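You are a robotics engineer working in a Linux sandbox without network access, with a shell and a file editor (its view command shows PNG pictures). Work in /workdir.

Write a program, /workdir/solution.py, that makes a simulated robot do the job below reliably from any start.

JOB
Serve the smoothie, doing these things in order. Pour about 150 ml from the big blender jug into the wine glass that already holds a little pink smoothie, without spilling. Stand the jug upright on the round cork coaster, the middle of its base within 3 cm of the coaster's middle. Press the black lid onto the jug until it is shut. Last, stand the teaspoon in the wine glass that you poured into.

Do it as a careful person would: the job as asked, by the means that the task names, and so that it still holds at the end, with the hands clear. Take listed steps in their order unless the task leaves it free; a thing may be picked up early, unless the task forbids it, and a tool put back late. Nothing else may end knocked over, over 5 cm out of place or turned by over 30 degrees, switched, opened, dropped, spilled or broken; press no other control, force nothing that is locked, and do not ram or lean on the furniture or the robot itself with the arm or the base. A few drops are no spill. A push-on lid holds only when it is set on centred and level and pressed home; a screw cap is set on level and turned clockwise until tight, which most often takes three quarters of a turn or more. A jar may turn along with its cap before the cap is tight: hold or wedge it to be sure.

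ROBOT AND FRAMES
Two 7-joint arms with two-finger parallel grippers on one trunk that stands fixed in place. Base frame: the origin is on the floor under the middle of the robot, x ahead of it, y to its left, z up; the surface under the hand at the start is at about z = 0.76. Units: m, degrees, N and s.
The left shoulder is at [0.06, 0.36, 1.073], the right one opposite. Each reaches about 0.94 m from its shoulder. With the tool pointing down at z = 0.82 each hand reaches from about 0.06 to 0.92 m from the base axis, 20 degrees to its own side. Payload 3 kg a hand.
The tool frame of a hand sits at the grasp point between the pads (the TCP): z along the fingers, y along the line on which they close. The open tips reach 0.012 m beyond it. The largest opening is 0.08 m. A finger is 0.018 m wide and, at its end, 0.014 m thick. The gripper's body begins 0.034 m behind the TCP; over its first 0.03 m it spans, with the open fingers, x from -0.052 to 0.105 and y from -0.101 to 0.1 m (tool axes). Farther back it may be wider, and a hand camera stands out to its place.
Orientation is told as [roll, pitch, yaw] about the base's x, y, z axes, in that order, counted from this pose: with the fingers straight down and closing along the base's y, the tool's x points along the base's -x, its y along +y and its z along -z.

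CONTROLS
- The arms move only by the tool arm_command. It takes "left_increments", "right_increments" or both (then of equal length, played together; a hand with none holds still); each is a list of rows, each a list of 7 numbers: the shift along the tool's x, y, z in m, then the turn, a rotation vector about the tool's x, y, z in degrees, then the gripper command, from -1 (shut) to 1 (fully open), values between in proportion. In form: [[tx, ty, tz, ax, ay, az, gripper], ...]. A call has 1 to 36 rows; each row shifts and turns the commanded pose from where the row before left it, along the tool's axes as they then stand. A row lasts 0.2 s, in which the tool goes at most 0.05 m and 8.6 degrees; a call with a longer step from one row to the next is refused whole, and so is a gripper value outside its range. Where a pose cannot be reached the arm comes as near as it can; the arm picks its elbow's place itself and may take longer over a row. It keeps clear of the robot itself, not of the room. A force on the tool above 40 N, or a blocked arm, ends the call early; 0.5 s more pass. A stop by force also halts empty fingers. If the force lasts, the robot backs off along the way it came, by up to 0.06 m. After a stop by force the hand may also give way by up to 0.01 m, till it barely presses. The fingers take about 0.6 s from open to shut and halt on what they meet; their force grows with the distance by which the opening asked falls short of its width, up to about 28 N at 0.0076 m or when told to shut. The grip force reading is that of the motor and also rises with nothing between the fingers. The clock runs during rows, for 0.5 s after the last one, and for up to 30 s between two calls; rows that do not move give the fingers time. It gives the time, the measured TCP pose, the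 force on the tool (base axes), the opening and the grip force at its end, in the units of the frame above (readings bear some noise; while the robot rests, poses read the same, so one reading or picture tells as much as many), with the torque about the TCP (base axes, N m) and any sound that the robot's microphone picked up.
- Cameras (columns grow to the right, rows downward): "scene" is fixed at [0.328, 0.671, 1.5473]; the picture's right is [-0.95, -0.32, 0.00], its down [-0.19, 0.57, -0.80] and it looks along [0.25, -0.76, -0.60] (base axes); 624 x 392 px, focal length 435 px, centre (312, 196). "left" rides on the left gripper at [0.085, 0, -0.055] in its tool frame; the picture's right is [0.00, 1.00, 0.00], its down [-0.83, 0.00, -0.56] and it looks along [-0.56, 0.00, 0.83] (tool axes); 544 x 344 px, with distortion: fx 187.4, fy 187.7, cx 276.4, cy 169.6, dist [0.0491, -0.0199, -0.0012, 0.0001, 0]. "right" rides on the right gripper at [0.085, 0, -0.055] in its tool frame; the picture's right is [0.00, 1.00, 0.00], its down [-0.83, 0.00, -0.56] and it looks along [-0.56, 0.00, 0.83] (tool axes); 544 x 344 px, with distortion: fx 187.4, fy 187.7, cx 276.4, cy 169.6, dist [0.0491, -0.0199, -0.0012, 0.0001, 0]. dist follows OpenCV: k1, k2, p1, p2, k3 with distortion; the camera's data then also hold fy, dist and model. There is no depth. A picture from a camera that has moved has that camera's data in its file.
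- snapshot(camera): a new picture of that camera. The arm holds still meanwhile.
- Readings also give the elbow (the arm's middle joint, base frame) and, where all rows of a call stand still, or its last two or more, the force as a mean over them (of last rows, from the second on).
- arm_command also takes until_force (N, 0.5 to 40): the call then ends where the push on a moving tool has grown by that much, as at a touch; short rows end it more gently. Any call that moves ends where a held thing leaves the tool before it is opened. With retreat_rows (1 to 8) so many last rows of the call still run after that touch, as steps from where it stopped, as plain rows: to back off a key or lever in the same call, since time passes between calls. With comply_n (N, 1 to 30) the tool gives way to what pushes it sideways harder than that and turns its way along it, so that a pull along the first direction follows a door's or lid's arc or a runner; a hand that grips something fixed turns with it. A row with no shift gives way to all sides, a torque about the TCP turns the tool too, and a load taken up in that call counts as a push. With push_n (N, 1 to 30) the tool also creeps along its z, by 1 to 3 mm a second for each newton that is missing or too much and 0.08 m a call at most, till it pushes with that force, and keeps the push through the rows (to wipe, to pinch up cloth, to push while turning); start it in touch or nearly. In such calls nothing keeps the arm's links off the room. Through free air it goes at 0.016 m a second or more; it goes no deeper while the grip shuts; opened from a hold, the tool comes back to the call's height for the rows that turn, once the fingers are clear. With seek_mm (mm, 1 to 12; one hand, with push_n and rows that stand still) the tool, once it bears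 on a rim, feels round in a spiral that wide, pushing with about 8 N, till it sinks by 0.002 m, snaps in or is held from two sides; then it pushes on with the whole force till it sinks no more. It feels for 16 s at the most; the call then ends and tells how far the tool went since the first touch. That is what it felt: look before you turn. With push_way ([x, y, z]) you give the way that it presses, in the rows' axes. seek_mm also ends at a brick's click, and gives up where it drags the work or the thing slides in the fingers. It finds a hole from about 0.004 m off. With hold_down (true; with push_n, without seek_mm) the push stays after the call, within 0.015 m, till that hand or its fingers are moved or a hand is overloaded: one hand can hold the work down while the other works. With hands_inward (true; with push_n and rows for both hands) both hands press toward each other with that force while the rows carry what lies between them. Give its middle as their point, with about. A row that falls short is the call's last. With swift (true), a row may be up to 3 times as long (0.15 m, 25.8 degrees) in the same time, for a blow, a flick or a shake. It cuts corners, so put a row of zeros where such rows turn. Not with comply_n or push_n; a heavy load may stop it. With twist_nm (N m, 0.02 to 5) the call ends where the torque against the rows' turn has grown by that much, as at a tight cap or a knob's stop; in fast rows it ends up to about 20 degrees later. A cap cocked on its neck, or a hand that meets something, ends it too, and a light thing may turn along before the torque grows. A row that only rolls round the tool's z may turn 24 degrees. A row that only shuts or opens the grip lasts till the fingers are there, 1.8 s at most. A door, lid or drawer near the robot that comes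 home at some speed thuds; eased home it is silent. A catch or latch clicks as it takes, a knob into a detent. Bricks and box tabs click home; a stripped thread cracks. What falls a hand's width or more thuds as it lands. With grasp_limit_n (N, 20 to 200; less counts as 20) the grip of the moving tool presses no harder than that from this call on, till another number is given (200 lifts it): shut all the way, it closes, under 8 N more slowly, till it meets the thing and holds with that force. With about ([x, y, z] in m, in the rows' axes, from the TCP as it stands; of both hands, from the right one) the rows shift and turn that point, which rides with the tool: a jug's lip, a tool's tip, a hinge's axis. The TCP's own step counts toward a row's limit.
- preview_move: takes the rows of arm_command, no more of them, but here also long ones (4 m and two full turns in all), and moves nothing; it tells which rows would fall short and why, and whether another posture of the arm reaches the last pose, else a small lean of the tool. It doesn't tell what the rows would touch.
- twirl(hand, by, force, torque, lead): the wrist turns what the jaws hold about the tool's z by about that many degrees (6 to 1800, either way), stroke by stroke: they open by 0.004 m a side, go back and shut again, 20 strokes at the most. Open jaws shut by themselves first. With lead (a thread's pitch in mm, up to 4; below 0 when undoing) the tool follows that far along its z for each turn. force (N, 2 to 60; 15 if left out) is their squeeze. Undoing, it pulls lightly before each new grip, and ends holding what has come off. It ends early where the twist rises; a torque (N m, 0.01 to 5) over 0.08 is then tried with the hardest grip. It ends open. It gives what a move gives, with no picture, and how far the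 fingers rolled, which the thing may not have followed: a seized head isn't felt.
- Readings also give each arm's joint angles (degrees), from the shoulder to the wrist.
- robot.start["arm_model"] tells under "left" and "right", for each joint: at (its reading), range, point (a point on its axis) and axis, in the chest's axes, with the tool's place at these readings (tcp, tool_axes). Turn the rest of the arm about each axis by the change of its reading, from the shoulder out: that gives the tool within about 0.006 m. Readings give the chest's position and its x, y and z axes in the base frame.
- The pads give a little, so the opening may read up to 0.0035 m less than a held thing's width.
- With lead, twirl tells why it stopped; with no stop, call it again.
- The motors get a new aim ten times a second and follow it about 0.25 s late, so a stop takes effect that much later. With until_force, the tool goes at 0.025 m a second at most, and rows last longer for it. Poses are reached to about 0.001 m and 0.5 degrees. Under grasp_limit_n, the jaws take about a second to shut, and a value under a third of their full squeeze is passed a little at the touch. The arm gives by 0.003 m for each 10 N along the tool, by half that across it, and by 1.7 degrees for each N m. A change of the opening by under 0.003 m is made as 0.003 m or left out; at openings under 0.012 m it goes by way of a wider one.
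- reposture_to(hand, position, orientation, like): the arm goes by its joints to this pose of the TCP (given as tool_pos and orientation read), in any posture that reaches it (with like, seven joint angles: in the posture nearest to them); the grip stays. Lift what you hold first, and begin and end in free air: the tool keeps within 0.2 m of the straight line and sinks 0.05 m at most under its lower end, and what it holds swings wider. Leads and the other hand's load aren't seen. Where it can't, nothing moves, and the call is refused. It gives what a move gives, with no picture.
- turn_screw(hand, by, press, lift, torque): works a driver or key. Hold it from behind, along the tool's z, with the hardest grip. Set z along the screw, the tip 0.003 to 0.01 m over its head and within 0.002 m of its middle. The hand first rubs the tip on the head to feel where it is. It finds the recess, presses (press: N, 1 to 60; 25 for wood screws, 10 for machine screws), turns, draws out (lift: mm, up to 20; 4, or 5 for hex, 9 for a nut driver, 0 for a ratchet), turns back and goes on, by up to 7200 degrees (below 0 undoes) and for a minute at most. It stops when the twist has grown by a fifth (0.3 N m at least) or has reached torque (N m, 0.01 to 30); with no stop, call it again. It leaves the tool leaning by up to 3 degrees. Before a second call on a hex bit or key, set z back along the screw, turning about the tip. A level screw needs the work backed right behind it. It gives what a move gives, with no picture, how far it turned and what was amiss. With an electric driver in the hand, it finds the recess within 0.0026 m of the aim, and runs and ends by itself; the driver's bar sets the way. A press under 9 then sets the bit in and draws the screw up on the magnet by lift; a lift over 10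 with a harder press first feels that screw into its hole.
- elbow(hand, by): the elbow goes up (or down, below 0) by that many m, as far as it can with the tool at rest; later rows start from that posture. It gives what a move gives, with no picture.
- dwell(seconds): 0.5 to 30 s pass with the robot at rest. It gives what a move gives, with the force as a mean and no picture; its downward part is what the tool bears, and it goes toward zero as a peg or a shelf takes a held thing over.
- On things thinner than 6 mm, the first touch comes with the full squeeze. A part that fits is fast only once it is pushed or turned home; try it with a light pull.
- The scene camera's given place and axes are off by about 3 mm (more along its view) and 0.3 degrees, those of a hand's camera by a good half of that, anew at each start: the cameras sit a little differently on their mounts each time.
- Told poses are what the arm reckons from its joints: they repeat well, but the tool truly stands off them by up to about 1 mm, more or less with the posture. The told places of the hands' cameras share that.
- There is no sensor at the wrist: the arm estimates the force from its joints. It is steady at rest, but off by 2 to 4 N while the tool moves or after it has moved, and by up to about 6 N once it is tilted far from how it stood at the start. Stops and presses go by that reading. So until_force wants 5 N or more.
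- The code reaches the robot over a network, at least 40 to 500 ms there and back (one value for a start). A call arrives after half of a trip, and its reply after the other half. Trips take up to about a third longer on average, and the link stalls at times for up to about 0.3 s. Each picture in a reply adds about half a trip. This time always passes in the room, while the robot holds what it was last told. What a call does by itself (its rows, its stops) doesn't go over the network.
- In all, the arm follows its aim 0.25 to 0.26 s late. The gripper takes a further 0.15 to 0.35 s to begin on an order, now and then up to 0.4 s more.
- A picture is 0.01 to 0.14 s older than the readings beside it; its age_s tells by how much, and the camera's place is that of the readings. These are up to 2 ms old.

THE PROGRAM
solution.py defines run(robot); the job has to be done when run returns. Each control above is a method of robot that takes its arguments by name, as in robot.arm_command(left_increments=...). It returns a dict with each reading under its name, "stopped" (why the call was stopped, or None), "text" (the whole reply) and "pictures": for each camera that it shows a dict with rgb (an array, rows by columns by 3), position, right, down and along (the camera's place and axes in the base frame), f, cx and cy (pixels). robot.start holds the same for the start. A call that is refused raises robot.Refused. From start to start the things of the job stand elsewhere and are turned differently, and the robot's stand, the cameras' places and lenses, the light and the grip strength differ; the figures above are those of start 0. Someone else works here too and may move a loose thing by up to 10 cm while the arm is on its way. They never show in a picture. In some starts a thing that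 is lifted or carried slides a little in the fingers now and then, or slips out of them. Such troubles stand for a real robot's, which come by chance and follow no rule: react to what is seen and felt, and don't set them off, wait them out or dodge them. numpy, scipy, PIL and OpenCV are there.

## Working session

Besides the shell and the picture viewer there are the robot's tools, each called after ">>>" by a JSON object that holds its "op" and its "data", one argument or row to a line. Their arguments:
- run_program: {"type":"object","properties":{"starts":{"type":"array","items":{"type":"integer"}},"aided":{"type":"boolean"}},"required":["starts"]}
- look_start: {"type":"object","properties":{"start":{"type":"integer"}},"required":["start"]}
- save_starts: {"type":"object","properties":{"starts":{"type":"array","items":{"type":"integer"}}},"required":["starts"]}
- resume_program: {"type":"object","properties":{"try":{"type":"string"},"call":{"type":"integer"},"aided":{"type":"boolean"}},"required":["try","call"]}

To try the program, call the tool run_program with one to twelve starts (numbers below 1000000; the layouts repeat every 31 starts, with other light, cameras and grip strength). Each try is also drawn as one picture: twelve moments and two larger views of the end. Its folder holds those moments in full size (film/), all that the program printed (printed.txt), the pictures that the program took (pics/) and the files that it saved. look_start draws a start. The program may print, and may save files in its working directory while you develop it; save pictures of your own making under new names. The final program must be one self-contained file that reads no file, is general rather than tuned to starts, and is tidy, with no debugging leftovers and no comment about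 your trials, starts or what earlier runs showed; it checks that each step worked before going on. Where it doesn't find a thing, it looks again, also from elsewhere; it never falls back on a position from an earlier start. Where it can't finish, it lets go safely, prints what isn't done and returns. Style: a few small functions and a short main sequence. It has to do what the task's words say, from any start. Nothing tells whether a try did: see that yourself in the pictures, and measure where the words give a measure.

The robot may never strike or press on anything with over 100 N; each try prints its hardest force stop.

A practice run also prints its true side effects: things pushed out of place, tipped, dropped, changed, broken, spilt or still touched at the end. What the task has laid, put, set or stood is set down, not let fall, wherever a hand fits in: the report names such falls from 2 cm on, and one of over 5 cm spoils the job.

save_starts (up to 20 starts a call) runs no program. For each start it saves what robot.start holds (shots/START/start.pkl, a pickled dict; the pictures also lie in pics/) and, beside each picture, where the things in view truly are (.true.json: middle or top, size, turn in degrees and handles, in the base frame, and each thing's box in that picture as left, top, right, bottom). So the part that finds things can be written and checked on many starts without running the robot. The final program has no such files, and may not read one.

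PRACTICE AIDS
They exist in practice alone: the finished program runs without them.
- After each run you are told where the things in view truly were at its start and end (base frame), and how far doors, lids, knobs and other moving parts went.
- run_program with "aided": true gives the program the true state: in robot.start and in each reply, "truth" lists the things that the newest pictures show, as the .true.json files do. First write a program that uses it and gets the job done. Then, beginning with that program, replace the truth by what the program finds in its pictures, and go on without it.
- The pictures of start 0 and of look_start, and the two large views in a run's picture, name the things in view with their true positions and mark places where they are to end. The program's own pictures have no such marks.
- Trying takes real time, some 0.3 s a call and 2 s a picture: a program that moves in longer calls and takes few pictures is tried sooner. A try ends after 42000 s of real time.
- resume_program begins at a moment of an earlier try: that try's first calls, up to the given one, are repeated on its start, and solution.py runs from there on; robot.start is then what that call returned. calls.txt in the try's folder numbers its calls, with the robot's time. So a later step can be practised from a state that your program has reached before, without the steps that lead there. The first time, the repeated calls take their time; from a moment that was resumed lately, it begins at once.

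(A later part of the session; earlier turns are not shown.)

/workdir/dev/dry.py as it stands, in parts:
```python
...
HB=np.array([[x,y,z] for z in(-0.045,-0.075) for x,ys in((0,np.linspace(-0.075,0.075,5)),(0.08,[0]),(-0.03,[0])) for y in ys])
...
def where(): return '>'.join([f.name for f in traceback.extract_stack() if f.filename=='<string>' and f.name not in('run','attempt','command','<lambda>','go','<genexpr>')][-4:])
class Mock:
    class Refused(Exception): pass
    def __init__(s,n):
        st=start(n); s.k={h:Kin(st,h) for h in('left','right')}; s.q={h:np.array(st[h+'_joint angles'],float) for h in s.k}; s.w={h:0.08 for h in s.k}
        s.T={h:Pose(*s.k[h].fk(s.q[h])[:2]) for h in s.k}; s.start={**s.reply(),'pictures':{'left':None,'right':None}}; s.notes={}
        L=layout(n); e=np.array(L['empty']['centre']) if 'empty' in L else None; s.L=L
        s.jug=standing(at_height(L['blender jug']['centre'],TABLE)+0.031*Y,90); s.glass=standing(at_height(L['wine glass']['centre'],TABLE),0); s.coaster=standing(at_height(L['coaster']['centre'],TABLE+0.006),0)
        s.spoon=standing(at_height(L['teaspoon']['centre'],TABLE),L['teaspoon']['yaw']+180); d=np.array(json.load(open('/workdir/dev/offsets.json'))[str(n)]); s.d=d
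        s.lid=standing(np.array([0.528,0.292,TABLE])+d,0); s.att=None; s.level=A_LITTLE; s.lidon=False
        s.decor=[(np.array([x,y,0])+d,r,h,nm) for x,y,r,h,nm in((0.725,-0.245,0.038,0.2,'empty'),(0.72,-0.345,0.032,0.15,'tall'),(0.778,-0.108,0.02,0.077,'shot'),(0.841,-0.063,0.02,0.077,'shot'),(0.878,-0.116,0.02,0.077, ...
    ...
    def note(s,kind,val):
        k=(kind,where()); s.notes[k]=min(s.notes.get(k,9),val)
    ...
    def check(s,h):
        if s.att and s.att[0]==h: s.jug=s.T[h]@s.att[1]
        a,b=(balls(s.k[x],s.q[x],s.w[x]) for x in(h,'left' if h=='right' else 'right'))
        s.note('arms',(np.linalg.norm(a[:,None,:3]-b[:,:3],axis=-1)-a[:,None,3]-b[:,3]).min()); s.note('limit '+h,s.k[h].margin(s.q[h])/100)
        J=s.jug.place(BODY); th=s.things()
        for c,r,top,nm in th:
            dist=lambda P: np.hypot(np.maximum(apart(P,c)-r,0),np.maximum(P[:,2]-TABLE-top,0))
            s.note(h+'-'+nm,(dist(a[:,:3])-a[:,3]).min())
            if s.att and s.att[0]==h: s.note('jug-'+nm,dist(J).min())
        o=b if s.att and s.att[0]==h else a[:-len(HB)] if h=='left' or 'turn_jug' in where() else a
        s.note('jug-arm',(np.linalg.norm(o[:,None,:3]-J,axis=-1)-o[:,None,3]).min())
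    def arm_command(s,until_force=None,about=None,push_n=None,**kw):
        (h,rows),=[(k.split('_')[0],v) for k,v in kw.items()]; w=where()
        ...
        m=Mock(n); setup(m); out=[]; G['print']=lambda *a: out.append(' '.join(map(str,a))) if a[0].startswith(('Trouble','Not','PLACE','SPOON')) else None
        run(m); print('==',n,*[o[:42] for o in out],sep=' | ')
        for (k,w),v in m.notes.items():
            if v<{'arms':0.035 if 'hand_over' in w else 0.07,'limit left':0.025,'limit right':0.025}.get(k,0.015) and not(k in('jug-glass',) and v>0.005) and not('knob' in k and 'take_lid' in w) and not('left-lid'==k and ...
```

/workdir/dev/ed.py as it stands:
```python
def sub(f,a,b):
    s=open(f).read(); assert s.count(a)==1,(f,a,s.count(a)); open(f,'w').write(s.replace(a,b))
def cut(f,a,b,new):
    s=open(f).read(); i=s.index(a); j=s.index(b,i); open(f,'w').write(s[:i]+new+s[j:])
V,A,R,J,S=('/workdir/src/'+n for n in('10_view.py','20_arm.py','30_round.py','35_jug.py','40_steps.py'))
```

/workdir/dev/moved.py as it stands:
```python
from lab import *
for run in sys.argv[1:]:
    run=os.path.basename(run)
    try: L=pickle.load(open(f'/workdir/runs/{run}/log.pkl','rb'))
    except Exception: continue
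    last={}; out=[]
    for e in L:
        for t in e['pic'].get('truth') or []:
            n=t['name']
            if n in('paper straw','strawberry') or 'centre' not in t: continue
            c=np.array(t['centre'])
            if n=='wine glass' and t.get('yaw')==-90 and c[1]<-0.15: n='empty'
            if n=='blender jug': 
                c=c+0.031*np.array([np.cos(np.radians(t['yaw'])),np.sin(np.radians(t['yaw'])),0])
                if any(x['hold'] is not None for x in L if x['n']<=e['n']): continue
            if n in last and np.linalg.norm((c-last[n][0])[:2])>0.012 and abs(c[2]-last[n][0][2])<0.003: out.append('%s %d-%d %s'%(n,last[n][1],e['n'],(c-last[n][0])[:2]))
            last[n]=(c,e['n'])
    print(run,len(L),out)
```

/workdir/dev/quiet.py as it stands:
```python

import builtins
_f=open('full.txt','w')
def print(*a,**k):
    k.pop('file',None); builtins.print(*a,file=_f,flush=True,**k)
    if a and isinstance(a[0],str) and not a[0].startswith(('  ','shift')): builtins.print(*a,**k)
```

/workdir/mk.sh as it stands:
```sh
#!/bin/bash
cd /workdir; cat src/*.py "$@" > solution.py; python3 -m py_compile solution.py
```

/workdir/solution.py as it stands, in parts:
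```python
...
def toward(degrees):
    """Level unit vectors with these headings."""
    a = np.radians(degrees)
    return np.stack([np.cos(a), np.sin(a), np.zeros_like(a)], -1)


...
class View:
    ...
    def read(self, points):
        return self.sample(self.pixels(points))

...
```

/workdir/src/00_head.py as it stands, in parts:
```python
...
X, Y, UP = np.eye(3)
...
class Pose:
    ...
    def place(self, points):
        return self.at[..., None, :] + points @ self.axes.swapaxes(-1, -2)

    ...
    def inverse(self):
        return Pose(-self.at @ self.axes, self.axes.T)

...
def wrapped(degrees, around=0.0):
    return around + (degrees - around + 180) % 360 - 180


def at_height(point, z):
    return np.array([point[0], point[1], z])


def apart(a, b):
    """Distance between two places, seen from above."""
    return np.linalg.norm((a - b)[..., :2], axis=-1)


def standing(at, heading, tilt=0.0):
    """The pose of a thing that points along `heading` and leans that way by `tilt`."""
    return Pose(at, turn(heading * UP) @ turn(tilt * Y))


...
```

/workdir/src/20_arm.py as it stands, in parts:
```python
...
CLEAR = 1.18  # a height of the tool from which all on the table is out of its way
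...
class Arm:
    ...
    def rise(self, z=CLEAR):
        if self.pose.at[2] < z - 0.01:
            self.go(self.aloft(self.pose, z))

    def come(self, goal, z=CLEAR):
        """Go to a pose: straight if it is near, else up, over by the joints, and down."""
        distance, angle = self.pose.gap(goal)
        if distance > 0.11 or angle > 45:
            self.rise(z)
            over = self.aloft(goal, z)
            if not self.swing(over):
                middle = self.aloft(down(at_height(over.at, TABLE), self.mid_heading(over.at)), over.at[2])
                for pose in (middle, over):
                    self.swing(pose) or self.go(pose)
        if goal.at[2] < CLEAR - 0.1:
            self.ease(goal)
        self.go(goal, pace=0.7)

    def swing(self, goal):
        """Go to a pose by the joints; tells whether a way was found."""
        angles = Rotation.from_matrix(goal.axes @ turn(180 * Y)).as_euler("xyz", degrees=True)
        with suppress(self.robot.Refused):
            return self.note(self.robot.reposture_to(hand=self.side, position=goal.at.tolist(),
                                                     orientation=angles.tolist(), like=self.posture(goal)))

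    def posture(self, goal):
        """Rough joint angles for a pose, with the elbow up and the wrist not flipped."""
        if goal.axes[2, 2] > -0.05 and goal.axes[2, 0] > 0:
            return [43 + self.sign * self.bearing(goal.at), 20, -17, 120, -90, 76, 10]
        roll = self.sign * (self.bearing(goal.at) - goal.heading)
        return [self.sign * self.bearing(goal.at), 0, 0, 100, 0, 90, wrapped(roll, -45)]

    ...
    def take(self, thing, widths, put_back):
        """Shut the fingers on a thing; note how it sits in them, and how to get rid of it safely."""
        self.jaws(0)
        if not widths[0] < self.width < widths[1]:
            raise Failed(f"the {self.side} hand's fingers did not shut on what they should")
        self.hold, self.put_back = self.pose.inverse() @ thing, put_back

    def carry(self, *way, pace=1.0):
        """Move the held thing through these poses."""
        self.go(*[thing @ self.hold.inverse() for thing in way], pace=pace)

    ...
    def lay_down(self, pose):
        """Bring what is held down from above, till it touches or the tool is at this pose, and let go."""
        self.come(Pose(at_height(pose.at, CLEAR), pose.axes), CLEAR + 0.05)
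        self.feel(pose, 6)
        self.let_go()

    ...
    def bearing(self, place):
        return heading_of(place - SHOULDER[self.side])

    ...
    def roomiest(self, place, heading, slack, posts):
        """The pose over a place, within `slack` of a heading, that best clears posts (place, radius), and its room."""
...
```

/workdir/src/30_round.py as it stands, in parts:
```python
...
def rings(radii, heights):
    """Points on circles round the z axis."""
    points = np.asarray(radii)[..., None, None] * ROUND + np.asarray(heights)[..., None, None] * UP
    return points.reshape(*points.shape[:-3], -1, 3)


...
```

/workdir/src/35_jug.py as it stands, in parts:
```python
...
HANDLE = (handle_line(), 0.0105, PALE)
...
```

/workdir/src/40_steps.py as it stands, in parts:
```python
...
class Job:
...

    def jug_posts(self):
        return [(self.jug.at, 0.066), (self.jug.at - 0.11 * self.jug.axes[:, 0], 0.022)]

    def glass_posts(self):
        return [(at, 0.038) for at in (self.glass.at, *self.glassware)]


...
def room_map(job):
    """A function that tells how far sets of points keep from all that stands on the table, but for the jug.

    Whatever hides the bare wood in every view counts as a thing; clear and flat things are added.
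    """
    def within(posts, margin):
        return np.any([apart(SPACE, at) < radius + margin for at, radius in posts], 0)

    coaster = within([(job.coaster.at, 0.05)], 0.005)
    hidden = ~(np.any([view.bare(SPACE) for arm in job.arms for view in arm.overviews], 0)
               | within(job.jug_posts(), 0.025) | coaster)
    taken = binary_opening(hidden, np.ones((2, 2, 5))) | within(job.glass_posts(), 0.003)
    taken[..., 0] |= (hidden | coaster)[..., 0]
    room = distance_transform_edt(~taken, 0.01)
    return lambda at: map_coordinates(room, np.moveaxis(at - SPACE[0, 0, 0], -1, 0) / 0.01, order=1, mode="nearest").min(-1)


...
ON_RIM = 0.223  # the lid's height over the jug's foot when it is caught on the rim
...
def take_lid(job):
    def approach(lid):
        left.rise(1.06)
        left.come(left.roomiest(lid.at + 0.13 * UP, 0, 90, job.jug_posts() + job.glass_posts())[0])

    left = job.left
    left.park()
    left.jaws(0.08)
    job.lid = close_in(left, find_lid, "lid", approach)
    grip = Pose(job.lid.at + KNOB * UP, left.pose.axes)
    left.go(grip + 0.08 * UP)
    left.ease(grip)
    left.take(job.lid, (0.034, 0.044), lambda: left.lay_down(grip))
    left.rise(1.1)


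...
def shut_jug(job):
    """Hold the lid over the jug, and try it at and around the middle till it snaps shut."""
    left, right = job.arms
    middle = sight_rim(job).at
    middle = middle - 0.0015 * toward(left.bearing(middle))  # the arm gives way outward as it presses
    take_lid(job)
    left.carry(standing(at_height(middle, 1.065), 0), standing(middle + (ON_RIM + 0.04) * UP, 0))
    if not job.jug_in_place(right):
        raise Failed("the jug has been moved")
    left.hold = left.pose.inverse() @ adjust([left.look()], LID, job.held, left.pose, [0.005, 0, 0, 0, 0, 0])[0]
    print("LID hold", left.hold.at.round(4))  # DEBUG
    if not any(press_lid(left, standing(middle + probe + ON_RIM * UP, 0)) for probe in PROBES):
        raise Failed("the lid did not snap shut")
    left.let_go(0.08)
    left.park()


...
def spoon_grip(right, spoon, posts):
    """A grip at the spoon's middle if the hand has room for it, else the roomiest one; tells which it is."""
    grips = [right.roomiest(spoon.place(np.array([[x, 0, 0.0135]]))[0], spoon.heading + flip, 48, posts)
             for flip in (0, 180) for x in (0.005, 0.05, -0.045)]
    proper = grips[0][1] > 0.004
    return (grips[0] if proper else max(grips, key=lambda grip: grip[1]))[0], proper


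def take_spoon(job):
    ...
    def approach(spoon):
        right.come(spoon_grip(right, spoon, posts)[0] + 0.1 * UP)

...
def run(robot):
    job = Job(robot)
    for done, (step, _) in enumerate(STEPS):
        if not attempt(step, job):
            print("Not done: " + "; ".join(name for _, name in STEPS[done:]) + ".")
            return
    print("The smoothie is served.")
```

```bash
cd /workdir/dev; export OMP_NUM_THREADS=1; rm -rf /tmp/src_ctx3; cp -r ../src /tmp/src_ctx3; python3 - <<'E'
import sys; sys.path.insert(0,'/workdir/dev')
from ed import *
sub(A,'''    def come(self, goal, z=CLEAR):''','''    def come(self, goal, z=CLEAR, splay=0):''')
sub(A,'''            if not self.swing(over):''','''            if not self.swing(over, splay):''')
sub(A,'''    def swing(self, goal):''','''    def swing(self, goal, splay=0):''')
sub(A,'''like=self.posture(goal)))''','''like=self.posture(goal, splay)))''')
sub(A,'''    def posture(self, goal):
        """Rough joint angles for a pose, with the elbow up and the wrist not flipped."""''','''    def posture(self, goal, splay):
        """Rough joint angles for a pose, with the wrist not flipped and the elbow up, or out by `splay`."""''')
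sub(A,'''        return [self.sign * self.bearing(goal.at), 0, 0, 100, 0, 90, wrapped(roll, -45)]''','''        return [self.sign * self.bearing(goal.at) - splay, 0, splay, 100, 0, 90, wrapped(roll, -45)]''')
sub(S,'''    def jug_posts(self):''','''    def come_beside_jug(self, arm, goal):
        """Go to a low pose; near the jug with the elbow out, which turns the wrist's wide side away from it."""
        arm.come(goal, splay=40 if apart(goal.at, self.jug.at) < 0.24 else 0)

    def jug_posts(self):''')
sub(S,'''        left.come(left.roomiest(lid.at + 0.13 * UP, 0, 90, job.jug_posts() + job.glass_posts())[0])''','''        job.come_beside_jug(left, left.roomiest(lid.at + 0.13 * UP, 0, 90, job.jug_posts() + job.glass_posts())[0])''')
sub(S,'''    left.take(job.lid, (0.034, 0.044), lambda: left.lay_down(grip))
    left.rise(1.1)
''','''    left.take(job.lid, (0.034, 0.044), lambda: left.lay_down(grip))
''')
sub(S,'''    left.carry(standing(at_height(middle, 1.065), 0), standing(middle + (ON_RIM + 0.04) * UP, 0))
''','''    left.come(standing(middle + (ON_RIM + 0.04) * UP, 0) @ left.hold.inverse())
''')
sub(S,'''        right.come(spoon_grip(right, spoon, posts)[0] + 0.1 * UP)''','''        job.come_beside_jug(right, spoon_grip(right, spoon, posts)[0] + 0.1 * UP)''')
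D='/workdir/dev/dry.py'
sub(D,"""        o=b if s.att and s.att[0]==h else a[:-len(HB)] if h=='left' or 'turn_jug' in where() else a
""","""        o=b if s.att and s.att[0]==h else a[:-len(HB)] if h=='left' or 'turn_jug' in where() else a
        if 'take_lid' in full() or 'stand_spoon' in full(): o=a; J=np.vstack([J,s.jug.place(HANDLE[0])]+([s.jug.place(rings([0.075,0.05,0.02],[0.24,0.24,0.265]))] if 'stand_spoon' in full() else []))
""")
sub(D,"class Mock:","def full(): return [f.name for f in traceback.extract_stack()]\nclass Mock:")
sub(D,"{'arms':0.035 if","{'arms':0.011 if")
sub(D,"""        run(m); print('==',n,*[o[:42] for o in out],sep=' | ')""","""        run(m); print('==',n,*[o[:16 if o.startswith('SPOON') else 60] for o in out if not o.startswith('PLACE')],sep=' | ')""")
sub(D,"'limit right':0.025}.get(k,0.015)","'limit right':0.025,'jug-arm':0.03}.get(k,0.015)")
E
python3 dry.py 'range(0,31)' | cut -c1-150
```

```text
== | 0 | SPOON skew 1 Tru
     jug-arm      0.024 pour>pick_up_tipped>turn_jug>jaws
     jug-arm      0.024 pour>pick_up_tipped>turn_jug>feel
     jug-arm      0.006 come_beside_jug>come>ease>feel
     jug-arm      0.006 shut_jug>take_lid
     jug-arm      0.006 shut_jug>take_lid>ease>feel
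     jug-arm      0.010 shut_jug>take_lid>take>jaws
== | 1 | SPOON skew 1 Tru
     jug-arm      0.024 pour>pick_up_tipped>turn_jug>jaws
     jug-arm      0.024 pour>pick_up_tipped>turn_jug>feel
     jug-arm      0.010 come_beside_jug>come>ease>feel
     jug-arm      0.015 shut_jug>take_lid
     jug-arm      0.015 shut_jug>take_lid>ease>feel
     jug-arm      0.026 shut_jug>take_lid>take>jaws
     jug-arm      0.028 stand_spoon
     jug-arm      0.008 stand_spoon>feel
     jug-arm      0.008 stand_spoon>let_go>jaws
     jug-arm      0.020 stand_spoon>let_go
== | 2 | SPOON skew 35 Tr
     jug-arm      0.024 pour>pick_up_tipped>turn_jug>jaws
     jug-arm      0.024 pour>pick_up_tipped>turn_jug>feel
     jug-arm      0.010 come_beside_jug>come>ease>feel
     jug-arm      0.016 take_spoon>come>ease>feel
     jug-arm      0.018 stand_spoon>take_spoon>feel
     jug-arm      0.026 stand_spoon>take_spoon>take>jaws
     jug-arm      0.010 stand_spoon>hand_over_spoon>come>rise
== | 3 | SPOON skew 5 Tru
     jug-arm      0.024 pour>pick_up_tipped>turn_jug>jaws
     jug-arm      0.024 pour>pick_up_tipped>turn_jug>feel
     limit right  0.020 stand_spoon>take_spoon>feel
     limit right  0.020 stand_spoon>take_spoon>take>jaws
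== | 4 | SPOON skew -1 Tr
     jug-arm      0.024 pour>pick_up_tipped>turn_jug>jaws
     jug-arm      0.024 pour>pick_up_tipped>turn_jug>feel
== | 5 | SPOON skew -11 T
     jug-arm      0.024 pour>pick_up_tipped>turn_jug>jaws
     jug-arm      0.024 pour>pick_up_tipped>turn_jug>feel
     jug-arm      0.020 come_beside_jug>come>ease>feel
     jug-arm      0.025 shut_jug>take_lid
     jug-arm      0.021 shut_jug>take_lid>ease>feel
     jug-arm      0.021 shut_jug>take_lid>take>jaws
     jug-arm      0.029 shut_jug>come>rise
== | 6 | SPOON skew -34 T
     jug-arm      0.024 pour>pick_up_tipped>turn_jug>jaws
     jug-arm      0.024 pour>pick_up_tipped>turn_jug>feel
     jug-arm      0.011 come_beside_jug>come>ease>feel
     jug-arm      0.016 shut_jug>take_lid
     jug-arm      0.016 shut_jug>take_lid>ease>feel
     jug-arm      0.026 shut_jug>take_lid>take>jaws
== | 7 | SPOON skew 1 Tru
     jug-arm      0.024 pour>pick_up_tipped>turn_jug>jaws
     jug-arm      0.024 pour>pick_up_tipped>turn_jug>feel
     jug-straws   0.007 pour>carry
     jug-straws   0.007 pour>pour_dashes>dash
     jug-arm      0.026 come_beside_jug>come>ease>feel
== | 8 | SPOON skew -4 Tr
     jug-arm      0.024 pour>pick_up_tipped>turn_jug>jaws
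     jug-arm      0.024 pour>pick_up_tipped>turn_jug>feel
     jug-arm      0.012 come_beside_jug>come>ease>feel
     jug-arm      0.017 shut_jug>take_lid
     jug-arm      0.017 shut_jug>take_lid>ease>feel
     jug-arm      0.028 shut_jug>take_lid>take>jaws
     limit right  0.020 approach>come_beside_jug>come>swing
     limit right  0.020 come_beside_jug>come>ease>feel
     limit right  0.020 stand_spoon>hand_over_spoon>come>rise
== | 9 | SPOON skew -5 Tr
     jug-arm      0.024 pour>pick_up_tipped>turn_jug>jaws
     jug-arm      0.024 pour>pick_up_tipped>turn_jug>feel
== | 10 | SPOON skew -43 T
     jug-arm      0.024 pour>pick_up_tipped>turn_jug>jaws
     jug-arm      0.024 pour>pick_up_tipped>turn_jug>feel
     jug-arm      0.013 come_beside_jug>come>ease>feel
     jug-arm      0.018 shut_jug>take_lid
     jug-arm      0.018 shut_jug>take_lid>ease>feel
     jug-arm      0.028 shut_jug>take_lid>take>jaws
== | 11 | SPOON skew 21 Tr
     jug-arm      0.024 pour>pick_up_tipped>turn_jug>jaws
     jug-arm      0.024 pour>pick_up_tipped>turn_jug>feel
     jug-arm      0.018 come_beside_jug>come>ease>feel
     jug-arm      0.024 take_spoon>come>ease>feel
     jug-arm      0.026 stand_spoon>take_spoon>feel
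     jug-arm      0.018 stand_spoon>hand_over_spoon>come>rise
== | 12 | SPOON skew 1 Tru
     jug-arm      0.024 pour>pick_up_tipped>turn_jug>jaws
     jug-arm      0.024 pour>pick_up_tipped>turn_jug>feel
     jug-arm      0.026 come_beside_jug>come>ease>feel
== | 13 | SPOON skew -6 Tr
     jug-arm      0.024 pour>pick_up_tipped>turn_jug>jaws
     jug-arm      0.024 pour>pick_up_tipped>turn_jug>feel
     jug-arm      0.027 come_beside_jug>come>ease>feel
     jug-arm      0.030 stand_spoon>feel
     jug-arm      0.030 stand_spoon>let_go>jaws
== | 14 | SPOON skew 0 Tru
     jug-arm      0.024 pour>pick_up_tipped>turn_jug>jaws
     jug-arm      0.024 pour>pick_up_tipped>turn_jug>feel
     jug-arm      0.009 stand_spoon
     jug-arm      -0.009 stand_spoon>feel
     jug-arm      -0.009 stand_spoon>let_go>jaws
     jug-arm      -0.002 stand_spoon>let_go
== | 15 | SPOON skew 5 Tru
     jug-arm      0.024 pour>pick_up_tipped>turn_jug>jaws
     jug-arm      0.024 pour>pick_up_tipped>turn_jug>feel
     right-empty  0.013 come_beside_jug>come>ease>feel
     right-empty  0.013 take_spoon>come>ease>feel
     right-empty  0.013 stand_spoon>take_spoon>feel
     right-empty  0.013 stand_spoon>take_spoon>take>jaws
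     right-empty  0.013 stand_spoon>hand_over_spoon>come>rise
     jug-arm      0.012 stand_spoon
     jug-arm      -0.011 stand_spoon>feel
     jug-arm      -0.011 stand_spoon>let_go>jaws
     jug-arm      0.002 stand_spoon>let_go
== | 16 | SPOON skew -1 Tr
     jug-arm      0.024 pour>pick_up_tipped>turn_jug>jaws
     jug-arm      0.024 pour>pick_up_tipped>turn_jug>feel
     arms         0.056 pour>pick_up_tipped>carry_over>carry
     arms         0.057 close_in>approach>park>come
     jug-arm      0.020 stand_spoon>feel
     jug-arm      0.020 stand_spoon>let_go>jaws
== | 17 | SPOON skew -1 Tr
     jug-arm      0.024 pour>pick_up_tipped>turn_jug>jaws
     jug-arm      0.024 pour>pick_up_tipped>turn_jug>feel
== | 18 | SPOON skew 0 Tru
     jug-arm      0.024 pour>pick_up_tipped>turn_jug>jaws
     jug-arm      0.024 pour>pick_up_tipped>turn_jug>feel
     jug-arm      0.019 come_beside_jug>come>ease>feel
     jug-arm      0.025 shut_jug>take_lid
     jug-arm      0.025 shut_jug>take_lid>ease>feel
== | 19 | SPOON skew -1 Tr
     jug-arm      0.024 pour>pick_up_tipped>turn_jug>jaws
     jug-arm      0.024 pour>pick_up_tipped>turn_jug>feel
== | 20 | SPOON skew -1 Tr
     jug-arm      0.024 pour>pick_up_tipped>turn_jug>jaws
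     jug-arm      0.024 pour>pick_up_tipped>turn_jug>feel
     jug-arm      0.011 come_beside_jug>come>ease>feel
     jug-arm      0.016 shut_jug>take_lid
     jug-arm      0.016 shut_jug>take_lid>ease>feel
     jug-arm      0.027 shut_jug>take_lid>take>jaws
== | 21 | SPOON skew 9 Tru
     jug-arm      0.024 pour>pick_up_tipped>turn_jug>jaws
     jug-arm      0.024 pour>pick_up_tipped>turn_jug>feel
     jug-straws   0.000 pour>carry
     jug-straws   0.000 pour>pour_dashes>dash
     jug-straws   0.006 stand_jug>put_down>carry_over>carry
== | 22 | SPOON skew 0 Tru
     jug-arm      0.024 pour>pick_up_tipped>turn_jug>jaws
     jug-arm      0.024 pour>pick_up_tipped>turn_jug>feel
     jug-arm      -0.001 come_beside_jug>come>ease>feel
     jug-arm      0.004 shut_jug>take_lid
     jug-arm      0.004 shut_jug>take_lid>ease>feel
     jug-arm      0.015 shut_jug>take_lid>take>jaws
== | 23 | SPOON skew -11 T
     jug-arm      0.024 pour>pick_up_tipped>turn_jug>jaws
     jug-arm      0.024 pour>pick_up_tipped>turn_jug>feel
== | 24 | SPOON skew 1 Tru
     jug-arm      0.024 pour>pick_up_tipped>turn_jug>jaws
     jug-arm      0.024 pour>pick_up_tipped>turn_jug>feel
     jug-arm      0.029 come_beside_jug>come>ease>feel
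== | 25 | SPOON skew 0 Tru
     jug-arm      0.024 pour>pick_up_tipped>turn_jug>jaws
     jug-arm      0.024 pour>pick_up_tipped>turn_jug>feel
     jug-arm      0.014 stand_spoon
     jug-arm      -0.004 stand_spoon>feel
     jug-arm      -0.004 stand_spoon>let_go>jaws
     jug-arm      0.005 stand_spoon>let_go
== | 26 | SPOON skew -1 Tr
     jug-arm      0.024 pour>pick_up_tipped>turn_jug>jaws
     jug-arm      0.024 pour>pick_up_tipped>turn_jug>feel
     jug-arm      0.010 come_beside_jug>come>ease>feel
     jug-arm      0.011 shut_jug>take_lid
     jug-arm      0.010 shut_jug>take_lid>ease>feel
     jug-arm      0.015 shut_jug>take_lid>take>jaws
     jug-arm      0.023 stand_spoon
     jug-arm      -0.001 stand_spoon>feel
     jug-arm      -0.001 stand_spoon>let_go>jaws
     jug-arm      0.014 stand_spoon>let_go
== | 27 | SPOON skew -9 Tr
     jug-arm      0.024 pour>pick_up_tipped>turn_jug>jaws
     jug-arm      0.024 pour>pick_up_tipped>turn_jug>feel
     jug-arm      0.006 come_beside_jug>come>ease>feel
     jug-arm      0.011 shut_jug>take_lid
     jug-arm      0.011 shut_jug>take_lid>ease>feel
     jug-arm      0.022 shut_jug>take_lid>take>jaws
     jug-arm      0.022 stand_spoon>feel
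     jug-arm      0.022 stand_spoon>let_go>jaws
     jug-arm      0.029 stand_spoon>let_go
== | 28 | SPOON skew 1 Tru
     jug-arm      0.024 pour>pick_up_tipped>turn_jug>jaws
     jug-arm      0.024 pour>pick_up_tipped>turn_jug>feel
== | 29 | SPOON skew -1 Tr
     jug-arm      0.024 pour>pick_up_tipped>turn_jug>jaws
     jug-arm      0.024 pour>pick_up_tipped>turn_jug>feel
== | 30 | SPOON skew -1 Tr
     jug-arm      0.024 pour>pick_up_tipped>turn_jug>jaws
     jug-arm      0.024 pour>pick_up_tipped>turn_jug>feel
```

```bash
cd /workdir; grep -n "Trouble" runs/052_start163/full.txt; grep -n -B14 -A22 "Trouble" runs/052_start163/full.txt | cut -c1-200; cat runs/052_start163/printed.txt | tail -20 | cut -c1-250; python3 dev/moved.py 052_start163
```

```text
227:Trouble: the right hand's fingers did not shut on what they should.
213-  194 456.3 attempt>shut_jug>park>come>swing l 0 p [0.3998, 0.4803, 1.2203] q [-18, -36, -1, 131, 0, 85, -39] F [0.7, -1.0, 0.3] w 0.0796 0.0  
214-  195 457.4 attempt>stand_spoon>take_spoon>park>come>rise>go>command r 1 p [0.4358, -0.1756, 1.1797] q [-4, -35, 17, 138, 35, 70, -80] F [0.5, -0.5, 1.7] w 0.0665 0.0  
215-  196 459.6 attempt>stand_spoon>take_spoon>park>come>swing r 0 p [0.4001, -0.4805, 1.2202] q [-18, -36, -1, 130, 0, 85, -39] F [0.3, -0.1, -0.1] w 0.0665 0.0  
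216-  197 461.3 attempt>stand_spoon>take_spoon>jaws>command r 1 p [0.4006, -0.4798, 1.22] q [-18, -36, -1, 130, 0, 85, -39] F [0.1, -0.5, -0.1] w 0.0505 0.0  
217-      find_spoon fit 0.83  [ 0.443 -0.133  0.76 ] -124
218-  199 467.0 attempt>stand_spoon>take_spoon>close_in>approach>come>swing r 0 p [0.4402, -0.1373, 1.1792] q [36, -22, -5, 125, -2, 76, -198] F [0.6, -1.8, -0.4] w 0.0505 0.0  
219-  200 475.0 attempt>stand_spoon>take_spoon>close_in>approach>come>ease>feel>command r 36 p [0.4403, -0.1368, 1.0035] q [36, -13, -6, 144, -2, 49, -199] F [0.3, -0.3, 1.7] w 0.0505 0.0  
220-  201 481.1 attempt>stand_spoon>take_spoon>close_in>approach>come>ease>feel>command r 26 p [0.4403, -0.1372, 0.8761] q [36, 3, -6, 149, 1, 28, -200] F [0.4, 0.6, 1.2] w 0.0505 0.1  
221-  202 482.1 attempt>stand_spoon>take_spoon>close_in>approach>come>go>command r 1 p [0.4401, -0.1372, 0.8737] q [36, 4, -6, 149, 1, 28, -201] F [0.1, 0.0, 0.3] w 0.0505 0.2  
222-      find_spoon fit 0.60  [ 0.442 -0.138  0.76 ] -125
223-SPOON skew -5 True [array([0.68 , 0.086, 0.76 ]), array([ 0.718, -0.396,  0.76 ]), array([ 0.722, -0.296,  0.76 ])]
224-  204 484.6 attempt>stand_spoon>take_spoon>come>ease>feel>command r 3 p [0.4398, -0.1427, 0.8631] q [36, 5, -6, 150, 1, 25, -200] F [0.8, -0.5, 1.2] w 0.0505 0.0  
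225-  205 489.0 attempt>stand_spoon>take_spoon>feel>command r 18 p [0.4383, -0.1423, 0.7728] q [23, 21, 5, 147, -9, 12, -194] F [0.2, -0.2, 0.9] w 0.0505 0.1  
226-  206 490.6 attempt>stand_spoon>take_spoon>take>jaws>command r 1 p [0.4384, -0.1424, 0.773] q [23, 21, 5, 147, -9, 12, -194] F [0.2, -0.2, 1.0] w 0.0 31.6  
227:Trouble: the right hand's fingers did not shut on what they should.
228-  207 492.3 attempt>free_hands>let_go>jaws>command r 1 p [0.4384, -0.1424, 0.773] q [23, 21, 5, 147, -9, 12, -194] F [0.2, 0.0, 1.1] w 0.0604 0.0  
229-  208 493.9 attempt>free_hands>let_go>go>command r 4 p [0.4391, -0.1426, 0.8436] q [19, 8, 10, 149, -4, 23, -198] F [0.1, -0.3, -0.8] w 0.0604 0.1  
230-  209 496.6 attempt>free_hands>park>come>rise>go>command r 9 p [0.4397, -0.1433, 1.1801] q [20, -22, 8, 126, 3, 77, -203] F [1.3, -0.6, -0.8] w 0.0604 0.1  
231-  210 501.5 attempt>free_hands>park>come>swing r 0 p [0.4, -0.4797, 1.219] q [-19, -36, 0, 131, 0, 85, -39] F [0.1, 0.6, 1.0] w 0.0604 0.1  
232-  211 503.0 attempt>stand_spoon>take_spoon>jaws>command r 1 p [0.3999, -0.4797, 1.2198] q [-19, -36, 0, 131, 0, 85, -39] F [-0.2, 0.1, 0.5] w 0.0503 0.2  
233-      find_spoon fit 0.72  [ 0.504 -0.208  0.76 ] -122
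234-  213 508.8 attempt>stand_spoon>take_spoon>close_in>approach>come>swing r 0 p [0.5012, -0.2109, 1.1801] q [38, -18, -17, 121, -5, 76, -196] F [0.6, -1.1, 0.3] w 0.0503 0.1  
235-  214 516.8 attempt>stand_spoon>take_spoon>close_in>approach>come>ease>feel>command r 36 p [0.5014, -0.2114, 1.0032] q [37, -10, -19, 140, -4, 49, -197] F [1.6, -1.2, 1.6] w 0.0503 0.1  
236-  215 522.8 attempt>stand_spoon>take_spoon>close_in>approach>come>ease>feel>command r 26 p [0.5014, -0.2116, 0.8759] q [37, 7, -18, 144, 4, 29, -203] F [0.3, -1.4, 0.4] w 0.0503 0.1  
237-  216 523.9 attempt>stand_spoon>take_spoon>close_in>approach>come>go>command r 1 p [0.5016, -0.2115, 0.8736] q [37, 7, -18, 144, 4, 29, -203] F [0.8, -1.2, 0.4] w 0.0503 0.0  
238-      find_spoon fit 0.55  [ 0.504 -0.211  0.76 ] -121
239-SPOON skew -21 True [array([0.68 , 0.086, 0.76 ]), array([ 0.718, -0.396,  0.76 ]), array([ 0.722, -0.296,  0.76 ])]
240-  218 526.4 attempt>stand_spoon>take_spoon>come>ease>feel>command r 3 p [0.5001, -0.2152, 0.8629] q [36, 9, -17, 144, 5, 28, -203] F [0.8, -0.9, 1.3] w 0.0503 0.1  
241-  219 530.8 attempt>stand_spoon>take_spoon>feel>command r 18 p [0.5014, -0.215, 0.7734] q [16, 23, 2, 142, -3, 15, -198] F [0.5, -0.9, 0.8] w 0.0503 0.0  
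242-  220 532.5 attempt>stand_spoon>take_spoon>take>jaws>command r 1 p [0.5009, -0.214, 0.7739] q [15, 23, 2, 142, -3, 15, -198] F [0.0, -1.8, 2.4] w 0.0017 41.7  
243-  221 535.6 attempt>stand_spoon>hand_over_spoon>come>rise>go>command r 11 p [0.5018, -0.2146, 1.1795] q [11, -17, 6, 121, 2, 76, -202] F [-0.3, 0.1, -0.2] w 0.0017 41.9  
244-  222 539.9 attempt>stand_spoon>hand_over_spoon>come>swing r 0 p [0.5198, 0.0001, 1.1798] q [67, -13, -33, 127, 50, 37, -81] F [0.6, -2.9, 1.6] w 0.0017 41.8  
245-  223 541.2 attempt>stand_spoon>hand_over_spoon>come>go>command r 2 p [0.5201, -0.0001, 1.1499] q [68, -11, -33, 129, 55, 35, -86] F [0.4, -2.5, 1.8] w 0.0017 42.3  
246-  224 542.9 attempt>stand_spoon>hand_over_spoon>jaws>command l 1 p [0.3999, 0.4801, 1.2203] q [-18, -36, -1, 131, 0, 85, -39] F [0.2, 0.4, -0.7] w 0.0394 0.0  
247-  225 546.9 attempt>stand_spoon>hand_over_spoon>come>swing l 0 p [0.5343, 0.0797, 1.2294] q [54, -9, -33, 111, 36, 72, 91] F [-2.2, -0.9, 0.1] w 0.0394 0.2  
248-  226 548.6 attempt>stand_spoon>hand_over_spoon>go>command l 4 p [0.5271, 0.0424, 1.1838] q [56, -7, -30, 116, 39, 64, 89] F [-2.3, -0.7, 0.3] w 0.0394 0.1  
249-  227 550.2 attempt>stand_spoon>hand_over_spoon>take>jaws>command l 1 p [0.5279, 0.0418, 1.1833] q [56, -7, -30, 116, 39, 63, 89] F [0.1, -1.7, -0.5] w 0.0031 41.6  
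GLASSWARE 0.37 0.93 [ 0.718 -0.396  0.76 ] [ 0.722 -0.296  0.76 ]
PLACE [ 0.58 -0.02  0.76] 0.0 0.021 0.042 [ 0.59 -0.08  0.76]
DOWN lean [-0.  0.  0.] gap 0.0015
POUR tilt 60.2 missing 150 miss [-0. -1. -0.]
POUR tilt 63.9 missing 95 miss [ 1.  1. -4.]
POUR tilt 68.1 missing 19 miss [-1. -2. -6.]
POUR tilt 69.4 missing 8 miss [-0.  1. -3.]
PLACE [ 0.56 -0.04  0.76] -1.0 0.032 0.024 [0.48 0.06 0.77]
DOWN lean [-1. 55.  0.] gap -0.0010
DOWN lean [-0. -1.  0.] gap 0.0018
JUG OFF COASTER [0.0015 0.0023 0.    ]
LID hold [-0.0005 -0.0001  0.0342]
LID sunk 0.0102 [ 0.0019 -0.0014 -0.0119] snap
SPOON skew -5 True [array([0.68 , 0.086, 0.76 ]), array([ 0.718, -0.396,  0.76 ]), array([ 0.722, -0.296,  0.76 ])]
Trouble: the right hand's fingers did not shut on what they should.
SPOON skew -21 True [array([0.68 , 0.086, 0.76 ]), array([ 0.718, -0.396,  0.76 ]), array([ 0.722, -0.296,  0.76 ])]
The smoothie is served.
052_start163 71 ['teaspoon 203-212 [ 0.061 -0.073]']
```

```bash
cd /workdir/dev; export OMP_NUM_THREADS=1; python3 - <<'E'
import sys; sys.path.insert(0,'/workdir/dev')
from ed import *
D='/workdir/dev/dry.py'
sub(D,"[0.24,0.24,0.265]","[0.233,0.235,0.256]")
sub(D,"""        s.note('jug-arm',(np.linalg.norm(o[:,None,:3]-J,axis=-1)-o[:,None,3]).min())""","""        d=(np.linalg.norm(o[:,None,:3]-J,axis=-1)-o[:,None,3]).min(1)
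        if 'turn_jug' not in where(): s.note('jug-'+PART[d.argmin()],d.min())""")
sub(D,"def full():","PART=['upper']*6+['elbow']*2+['fore']*8+['wrist']*3+['flange']*4+['bulge']*9+['hand']*len(HB)\ndef full():")
sub(D,"'jug-arm':0.03}","'jug-bulge':0.03,'jug-wrist':0.03,'jug-flange':0.03,'jug-fore':0.03}")
sub(S,"return [(self.jug.at, 0.066), (self.jug.at - 0.11 * self.jug.axes[:, 0], 0.022)]","return [(self.jug.at, 0.075), (self.jug.at - 0.11 * self.jug.axes[:, 0], 0.027)]")
sub(S,"within(job.jug_posts(), 0.025)","within(job.jug_posts(), 0.018)")
E
python3 dry.py 'range(0,31)' | cut -c1-150 | grep -v "^==.*Tru$" -A0 | head -0; python3 dry.py '[0,1,2,3,5,8,11,13,14,15,16,22,24,25,26,27]' | cut -c1-150
```

```text
== | 0 | SPOON skew 1 Tru
== | 1 | SPOON skew 1 Tru
     jug-hand     0.010 come_beside_jug>come>ease>feel
     jug-hand     0.013 stand_spoon>feel
     jug-hand     0.013 stand_spoon>let_go>jaws
== | 2 | SPOON skew 35 Tr
     jug-hand     0.010 come_beside_jug>come>ease>feel
     jug-hand     0.010 stand_spoon>hand_over_spoon>come>rise
== | 3 | SPOON skew 5 Tru
     limit right  0.020 stand_spoon>take_spoon>feel
     limit right  0.020 stand_spoon>take_spoon>take>jaws
== | 5 | SPOON skew -11 T
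     jug-bulge    0.021 shut_jug>take_lid>ease>feel
     jug-bulge    0.021 shut_jug>take_lid>take>jaws
     jug-bulge    0.029 shut_jug>come>rise
== | 8 | SPOON skew -4 Tr
     limit right  0.020 approach>come_beside_jug>come>swing
     limit right  0.020 come_beside_jug>come>ease>feel
     limit right  0.020 stand_spoon>hand_over_spoon>come>rise
== | 11 | SPOON skew 30 Tr
== | 13 | SPOON skew -6 Tr
== | 14 | SPOON skew 0 Tru
     jug-hand     -0.005 stand_spoon>feel
     jug-hand     -0.005 stand_spoon>let_go>jaws
     jug-hand     0.005 stand_spoon>let_go
== | 15 | SPOON skew 5 Tru
     right-empty  0.013 come_beside_jug>come>ease>feel
     right-empty  0.013 take_spoon>come>ease>feel
     right-empty  0.013 stand_spoon>take_spoon>feel
     right-empty  0.013 stand_spoon>take_spoon>take>jaws
     right-empty  0.013 stand_spoon>hand_over_spoon>come>rise
     jug-hand     -0.005 stand_spoon>feel
     jug-hand     -0.005 stand_spoon>let_go>jaws
     jug-hand     0.009 stand_spoon>let_go
== | 16 | SPOON skew -1 Tr
     arms         0.056 pour>pick_up_tipped>carry_over>carry
     arms         0.057 close_in>approach>park>come
== | 22 | SPOON skew 0 Tru
== | 24 | SPOON skew 1 Tru
== | 25 | SPOON skew 0 Tru
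     jug-hand     0.002 stand_spoon>feel
     jug-hand     0.002 stand_spoon>let_go>jaws
     jug-hand     0.010 stand_spoon>let_go
== | 26 | SPOON skew -1 Tr
     jug-hand     0.005 stand_spoon>feel
     jug-hand     0.005 stand_spoon>let_go>jaws
== | 27 | SPOON skew -9 Tr
     jug-hand     0.006 come_beside_jug>come>ease>feel
     jug-hand     0.011 shut_jug>take_lid
     jug-hand     0.011 shut_jug>take_lid>ease>feel
```

```bash
cd /workdir/dev; export OMP_NUM_THREADS=1; python3 - <<'E'
import sys; sys.path.insert(0,'/workdir/dev')
from ed import *
sub(S,'''        """Go to a low pose; near the jug with the elbow out, which turns the wrist's wide side away from it."""
        arm.come(goal, splay=40 if apart(goal.at, self.jug.at) < 0.24 else 0)
''','''        """Go to a low pose, with the elbow out if the wrist's wide inner side would else come near the jug."""
        wide_side = goal.at + 0.12 * toward(arm.bearing(goal.at) + 136 * arm.sign)
        arm.come(goal, splay=40 if apart(wide_side, self.jug.at) < 0.17 else 0)
''')
E
python3 dry.py 'range(0,31)' | cut -c1-150 | grep -B1 "^  "; cd ..; ./mk.sh dev/log.py dev/quiet.py; python3 -c "import ast;ast.parse(open('/workdir/solution.py').read())"
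```

```text
== | 1 | SPOON skew 1 Tru
     jug-hand     0.010 come_beside_jug>come>ease>feel
     jug-hand     0.013 stand_spoon>feel
     jug-hand     0.013 stand_spoon>let_go>jaws
== | 2 | SPOON skew 35 Tr
     jug-hand     0.010 come_beside_jug>come>ease>feel
     jug-hand     0.010 stand_spoon>hand_over_spoon>come>rise
--
== | 5 | SPOON skew -11 T
     jug-bulge    0.021 shut_jug>take_lid>ease>feel
     jug-bulge    0.021 shut_jug>take_lid>take>jaws
     jug-bulge    0.029 shut_jug>come>rise
--
== | 7 | SPOON skew 1 Tru
     jug-straws   0.007 pour>carry
     jug-straws   0.007 pour>pour_dashes>dash
--
== | 14 | SPOON skew 0 Tru
     jug-hand     -0.005 stand_spoon>feel
     jug-hand     -0.005 stand_spoon>let_go>jaws
     jug-hand     0.005 stand_spoon>let_go
== | 15 | SPOON skew 5 Tru
     right-empty  0.013 come_beside_jug>come>ease>feel
     right-empty  0.013 take_spoon>come>ease>feel
     right-empty  0.013 stand_spoon>take_spoon>feel
     right-empty  0.013 stand_spoon>take_spoon>take>jaws
     right-empty  0.013 stand_spoon>hand_over_spoon>come>rise
     jug-hand     -0.005 stand_spoon>feel
     jug-hand     -0.005 stand_spoon>let_go>jaws
     jug-hand     0.009 stand_spoon>let_go
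== | 16 | SPOON skew -1 Tr
     arms         0.056 pour>pick_up_tipped>carry_over>carry
     arms         0.057 close_in>approach>park>come
--
== | 20 | SPOON skew -1 Tr
     jug-hand     0.012 come_beside_jug>come>ease>feel
== | 21 | SPOON skew 9 Tru
     jug-straws   0.000 pour>carry
     jug-straws   0.000 pour>pour_dashes>dash
     jug-straws   0.006 stand_jug>put_down>carry_over>carry
--
== | 25 | SPOON skew 0 Tru
     jug-hand     0.002 stand_spoon>feel
     jug-hand     0.002 stand_spoon>let_go>jaws
     jug-hand     0.010 stand_spoon>let_go
== | 26 | SPOON skew -1 Tr
     jug-hand     0.005 stand_spoon>feel
     jug-hand     0.005 stand_spoon>let_go>jaws
== | 27 | SPOON skew -9 Tr
     jug-hand     0.006 come_beside_jug>come>ease>feel
     jug-hand     0.011 shut_jug>take_lid
     jug-hand     0.011 shut_jug>take_lid>ease>feel
```

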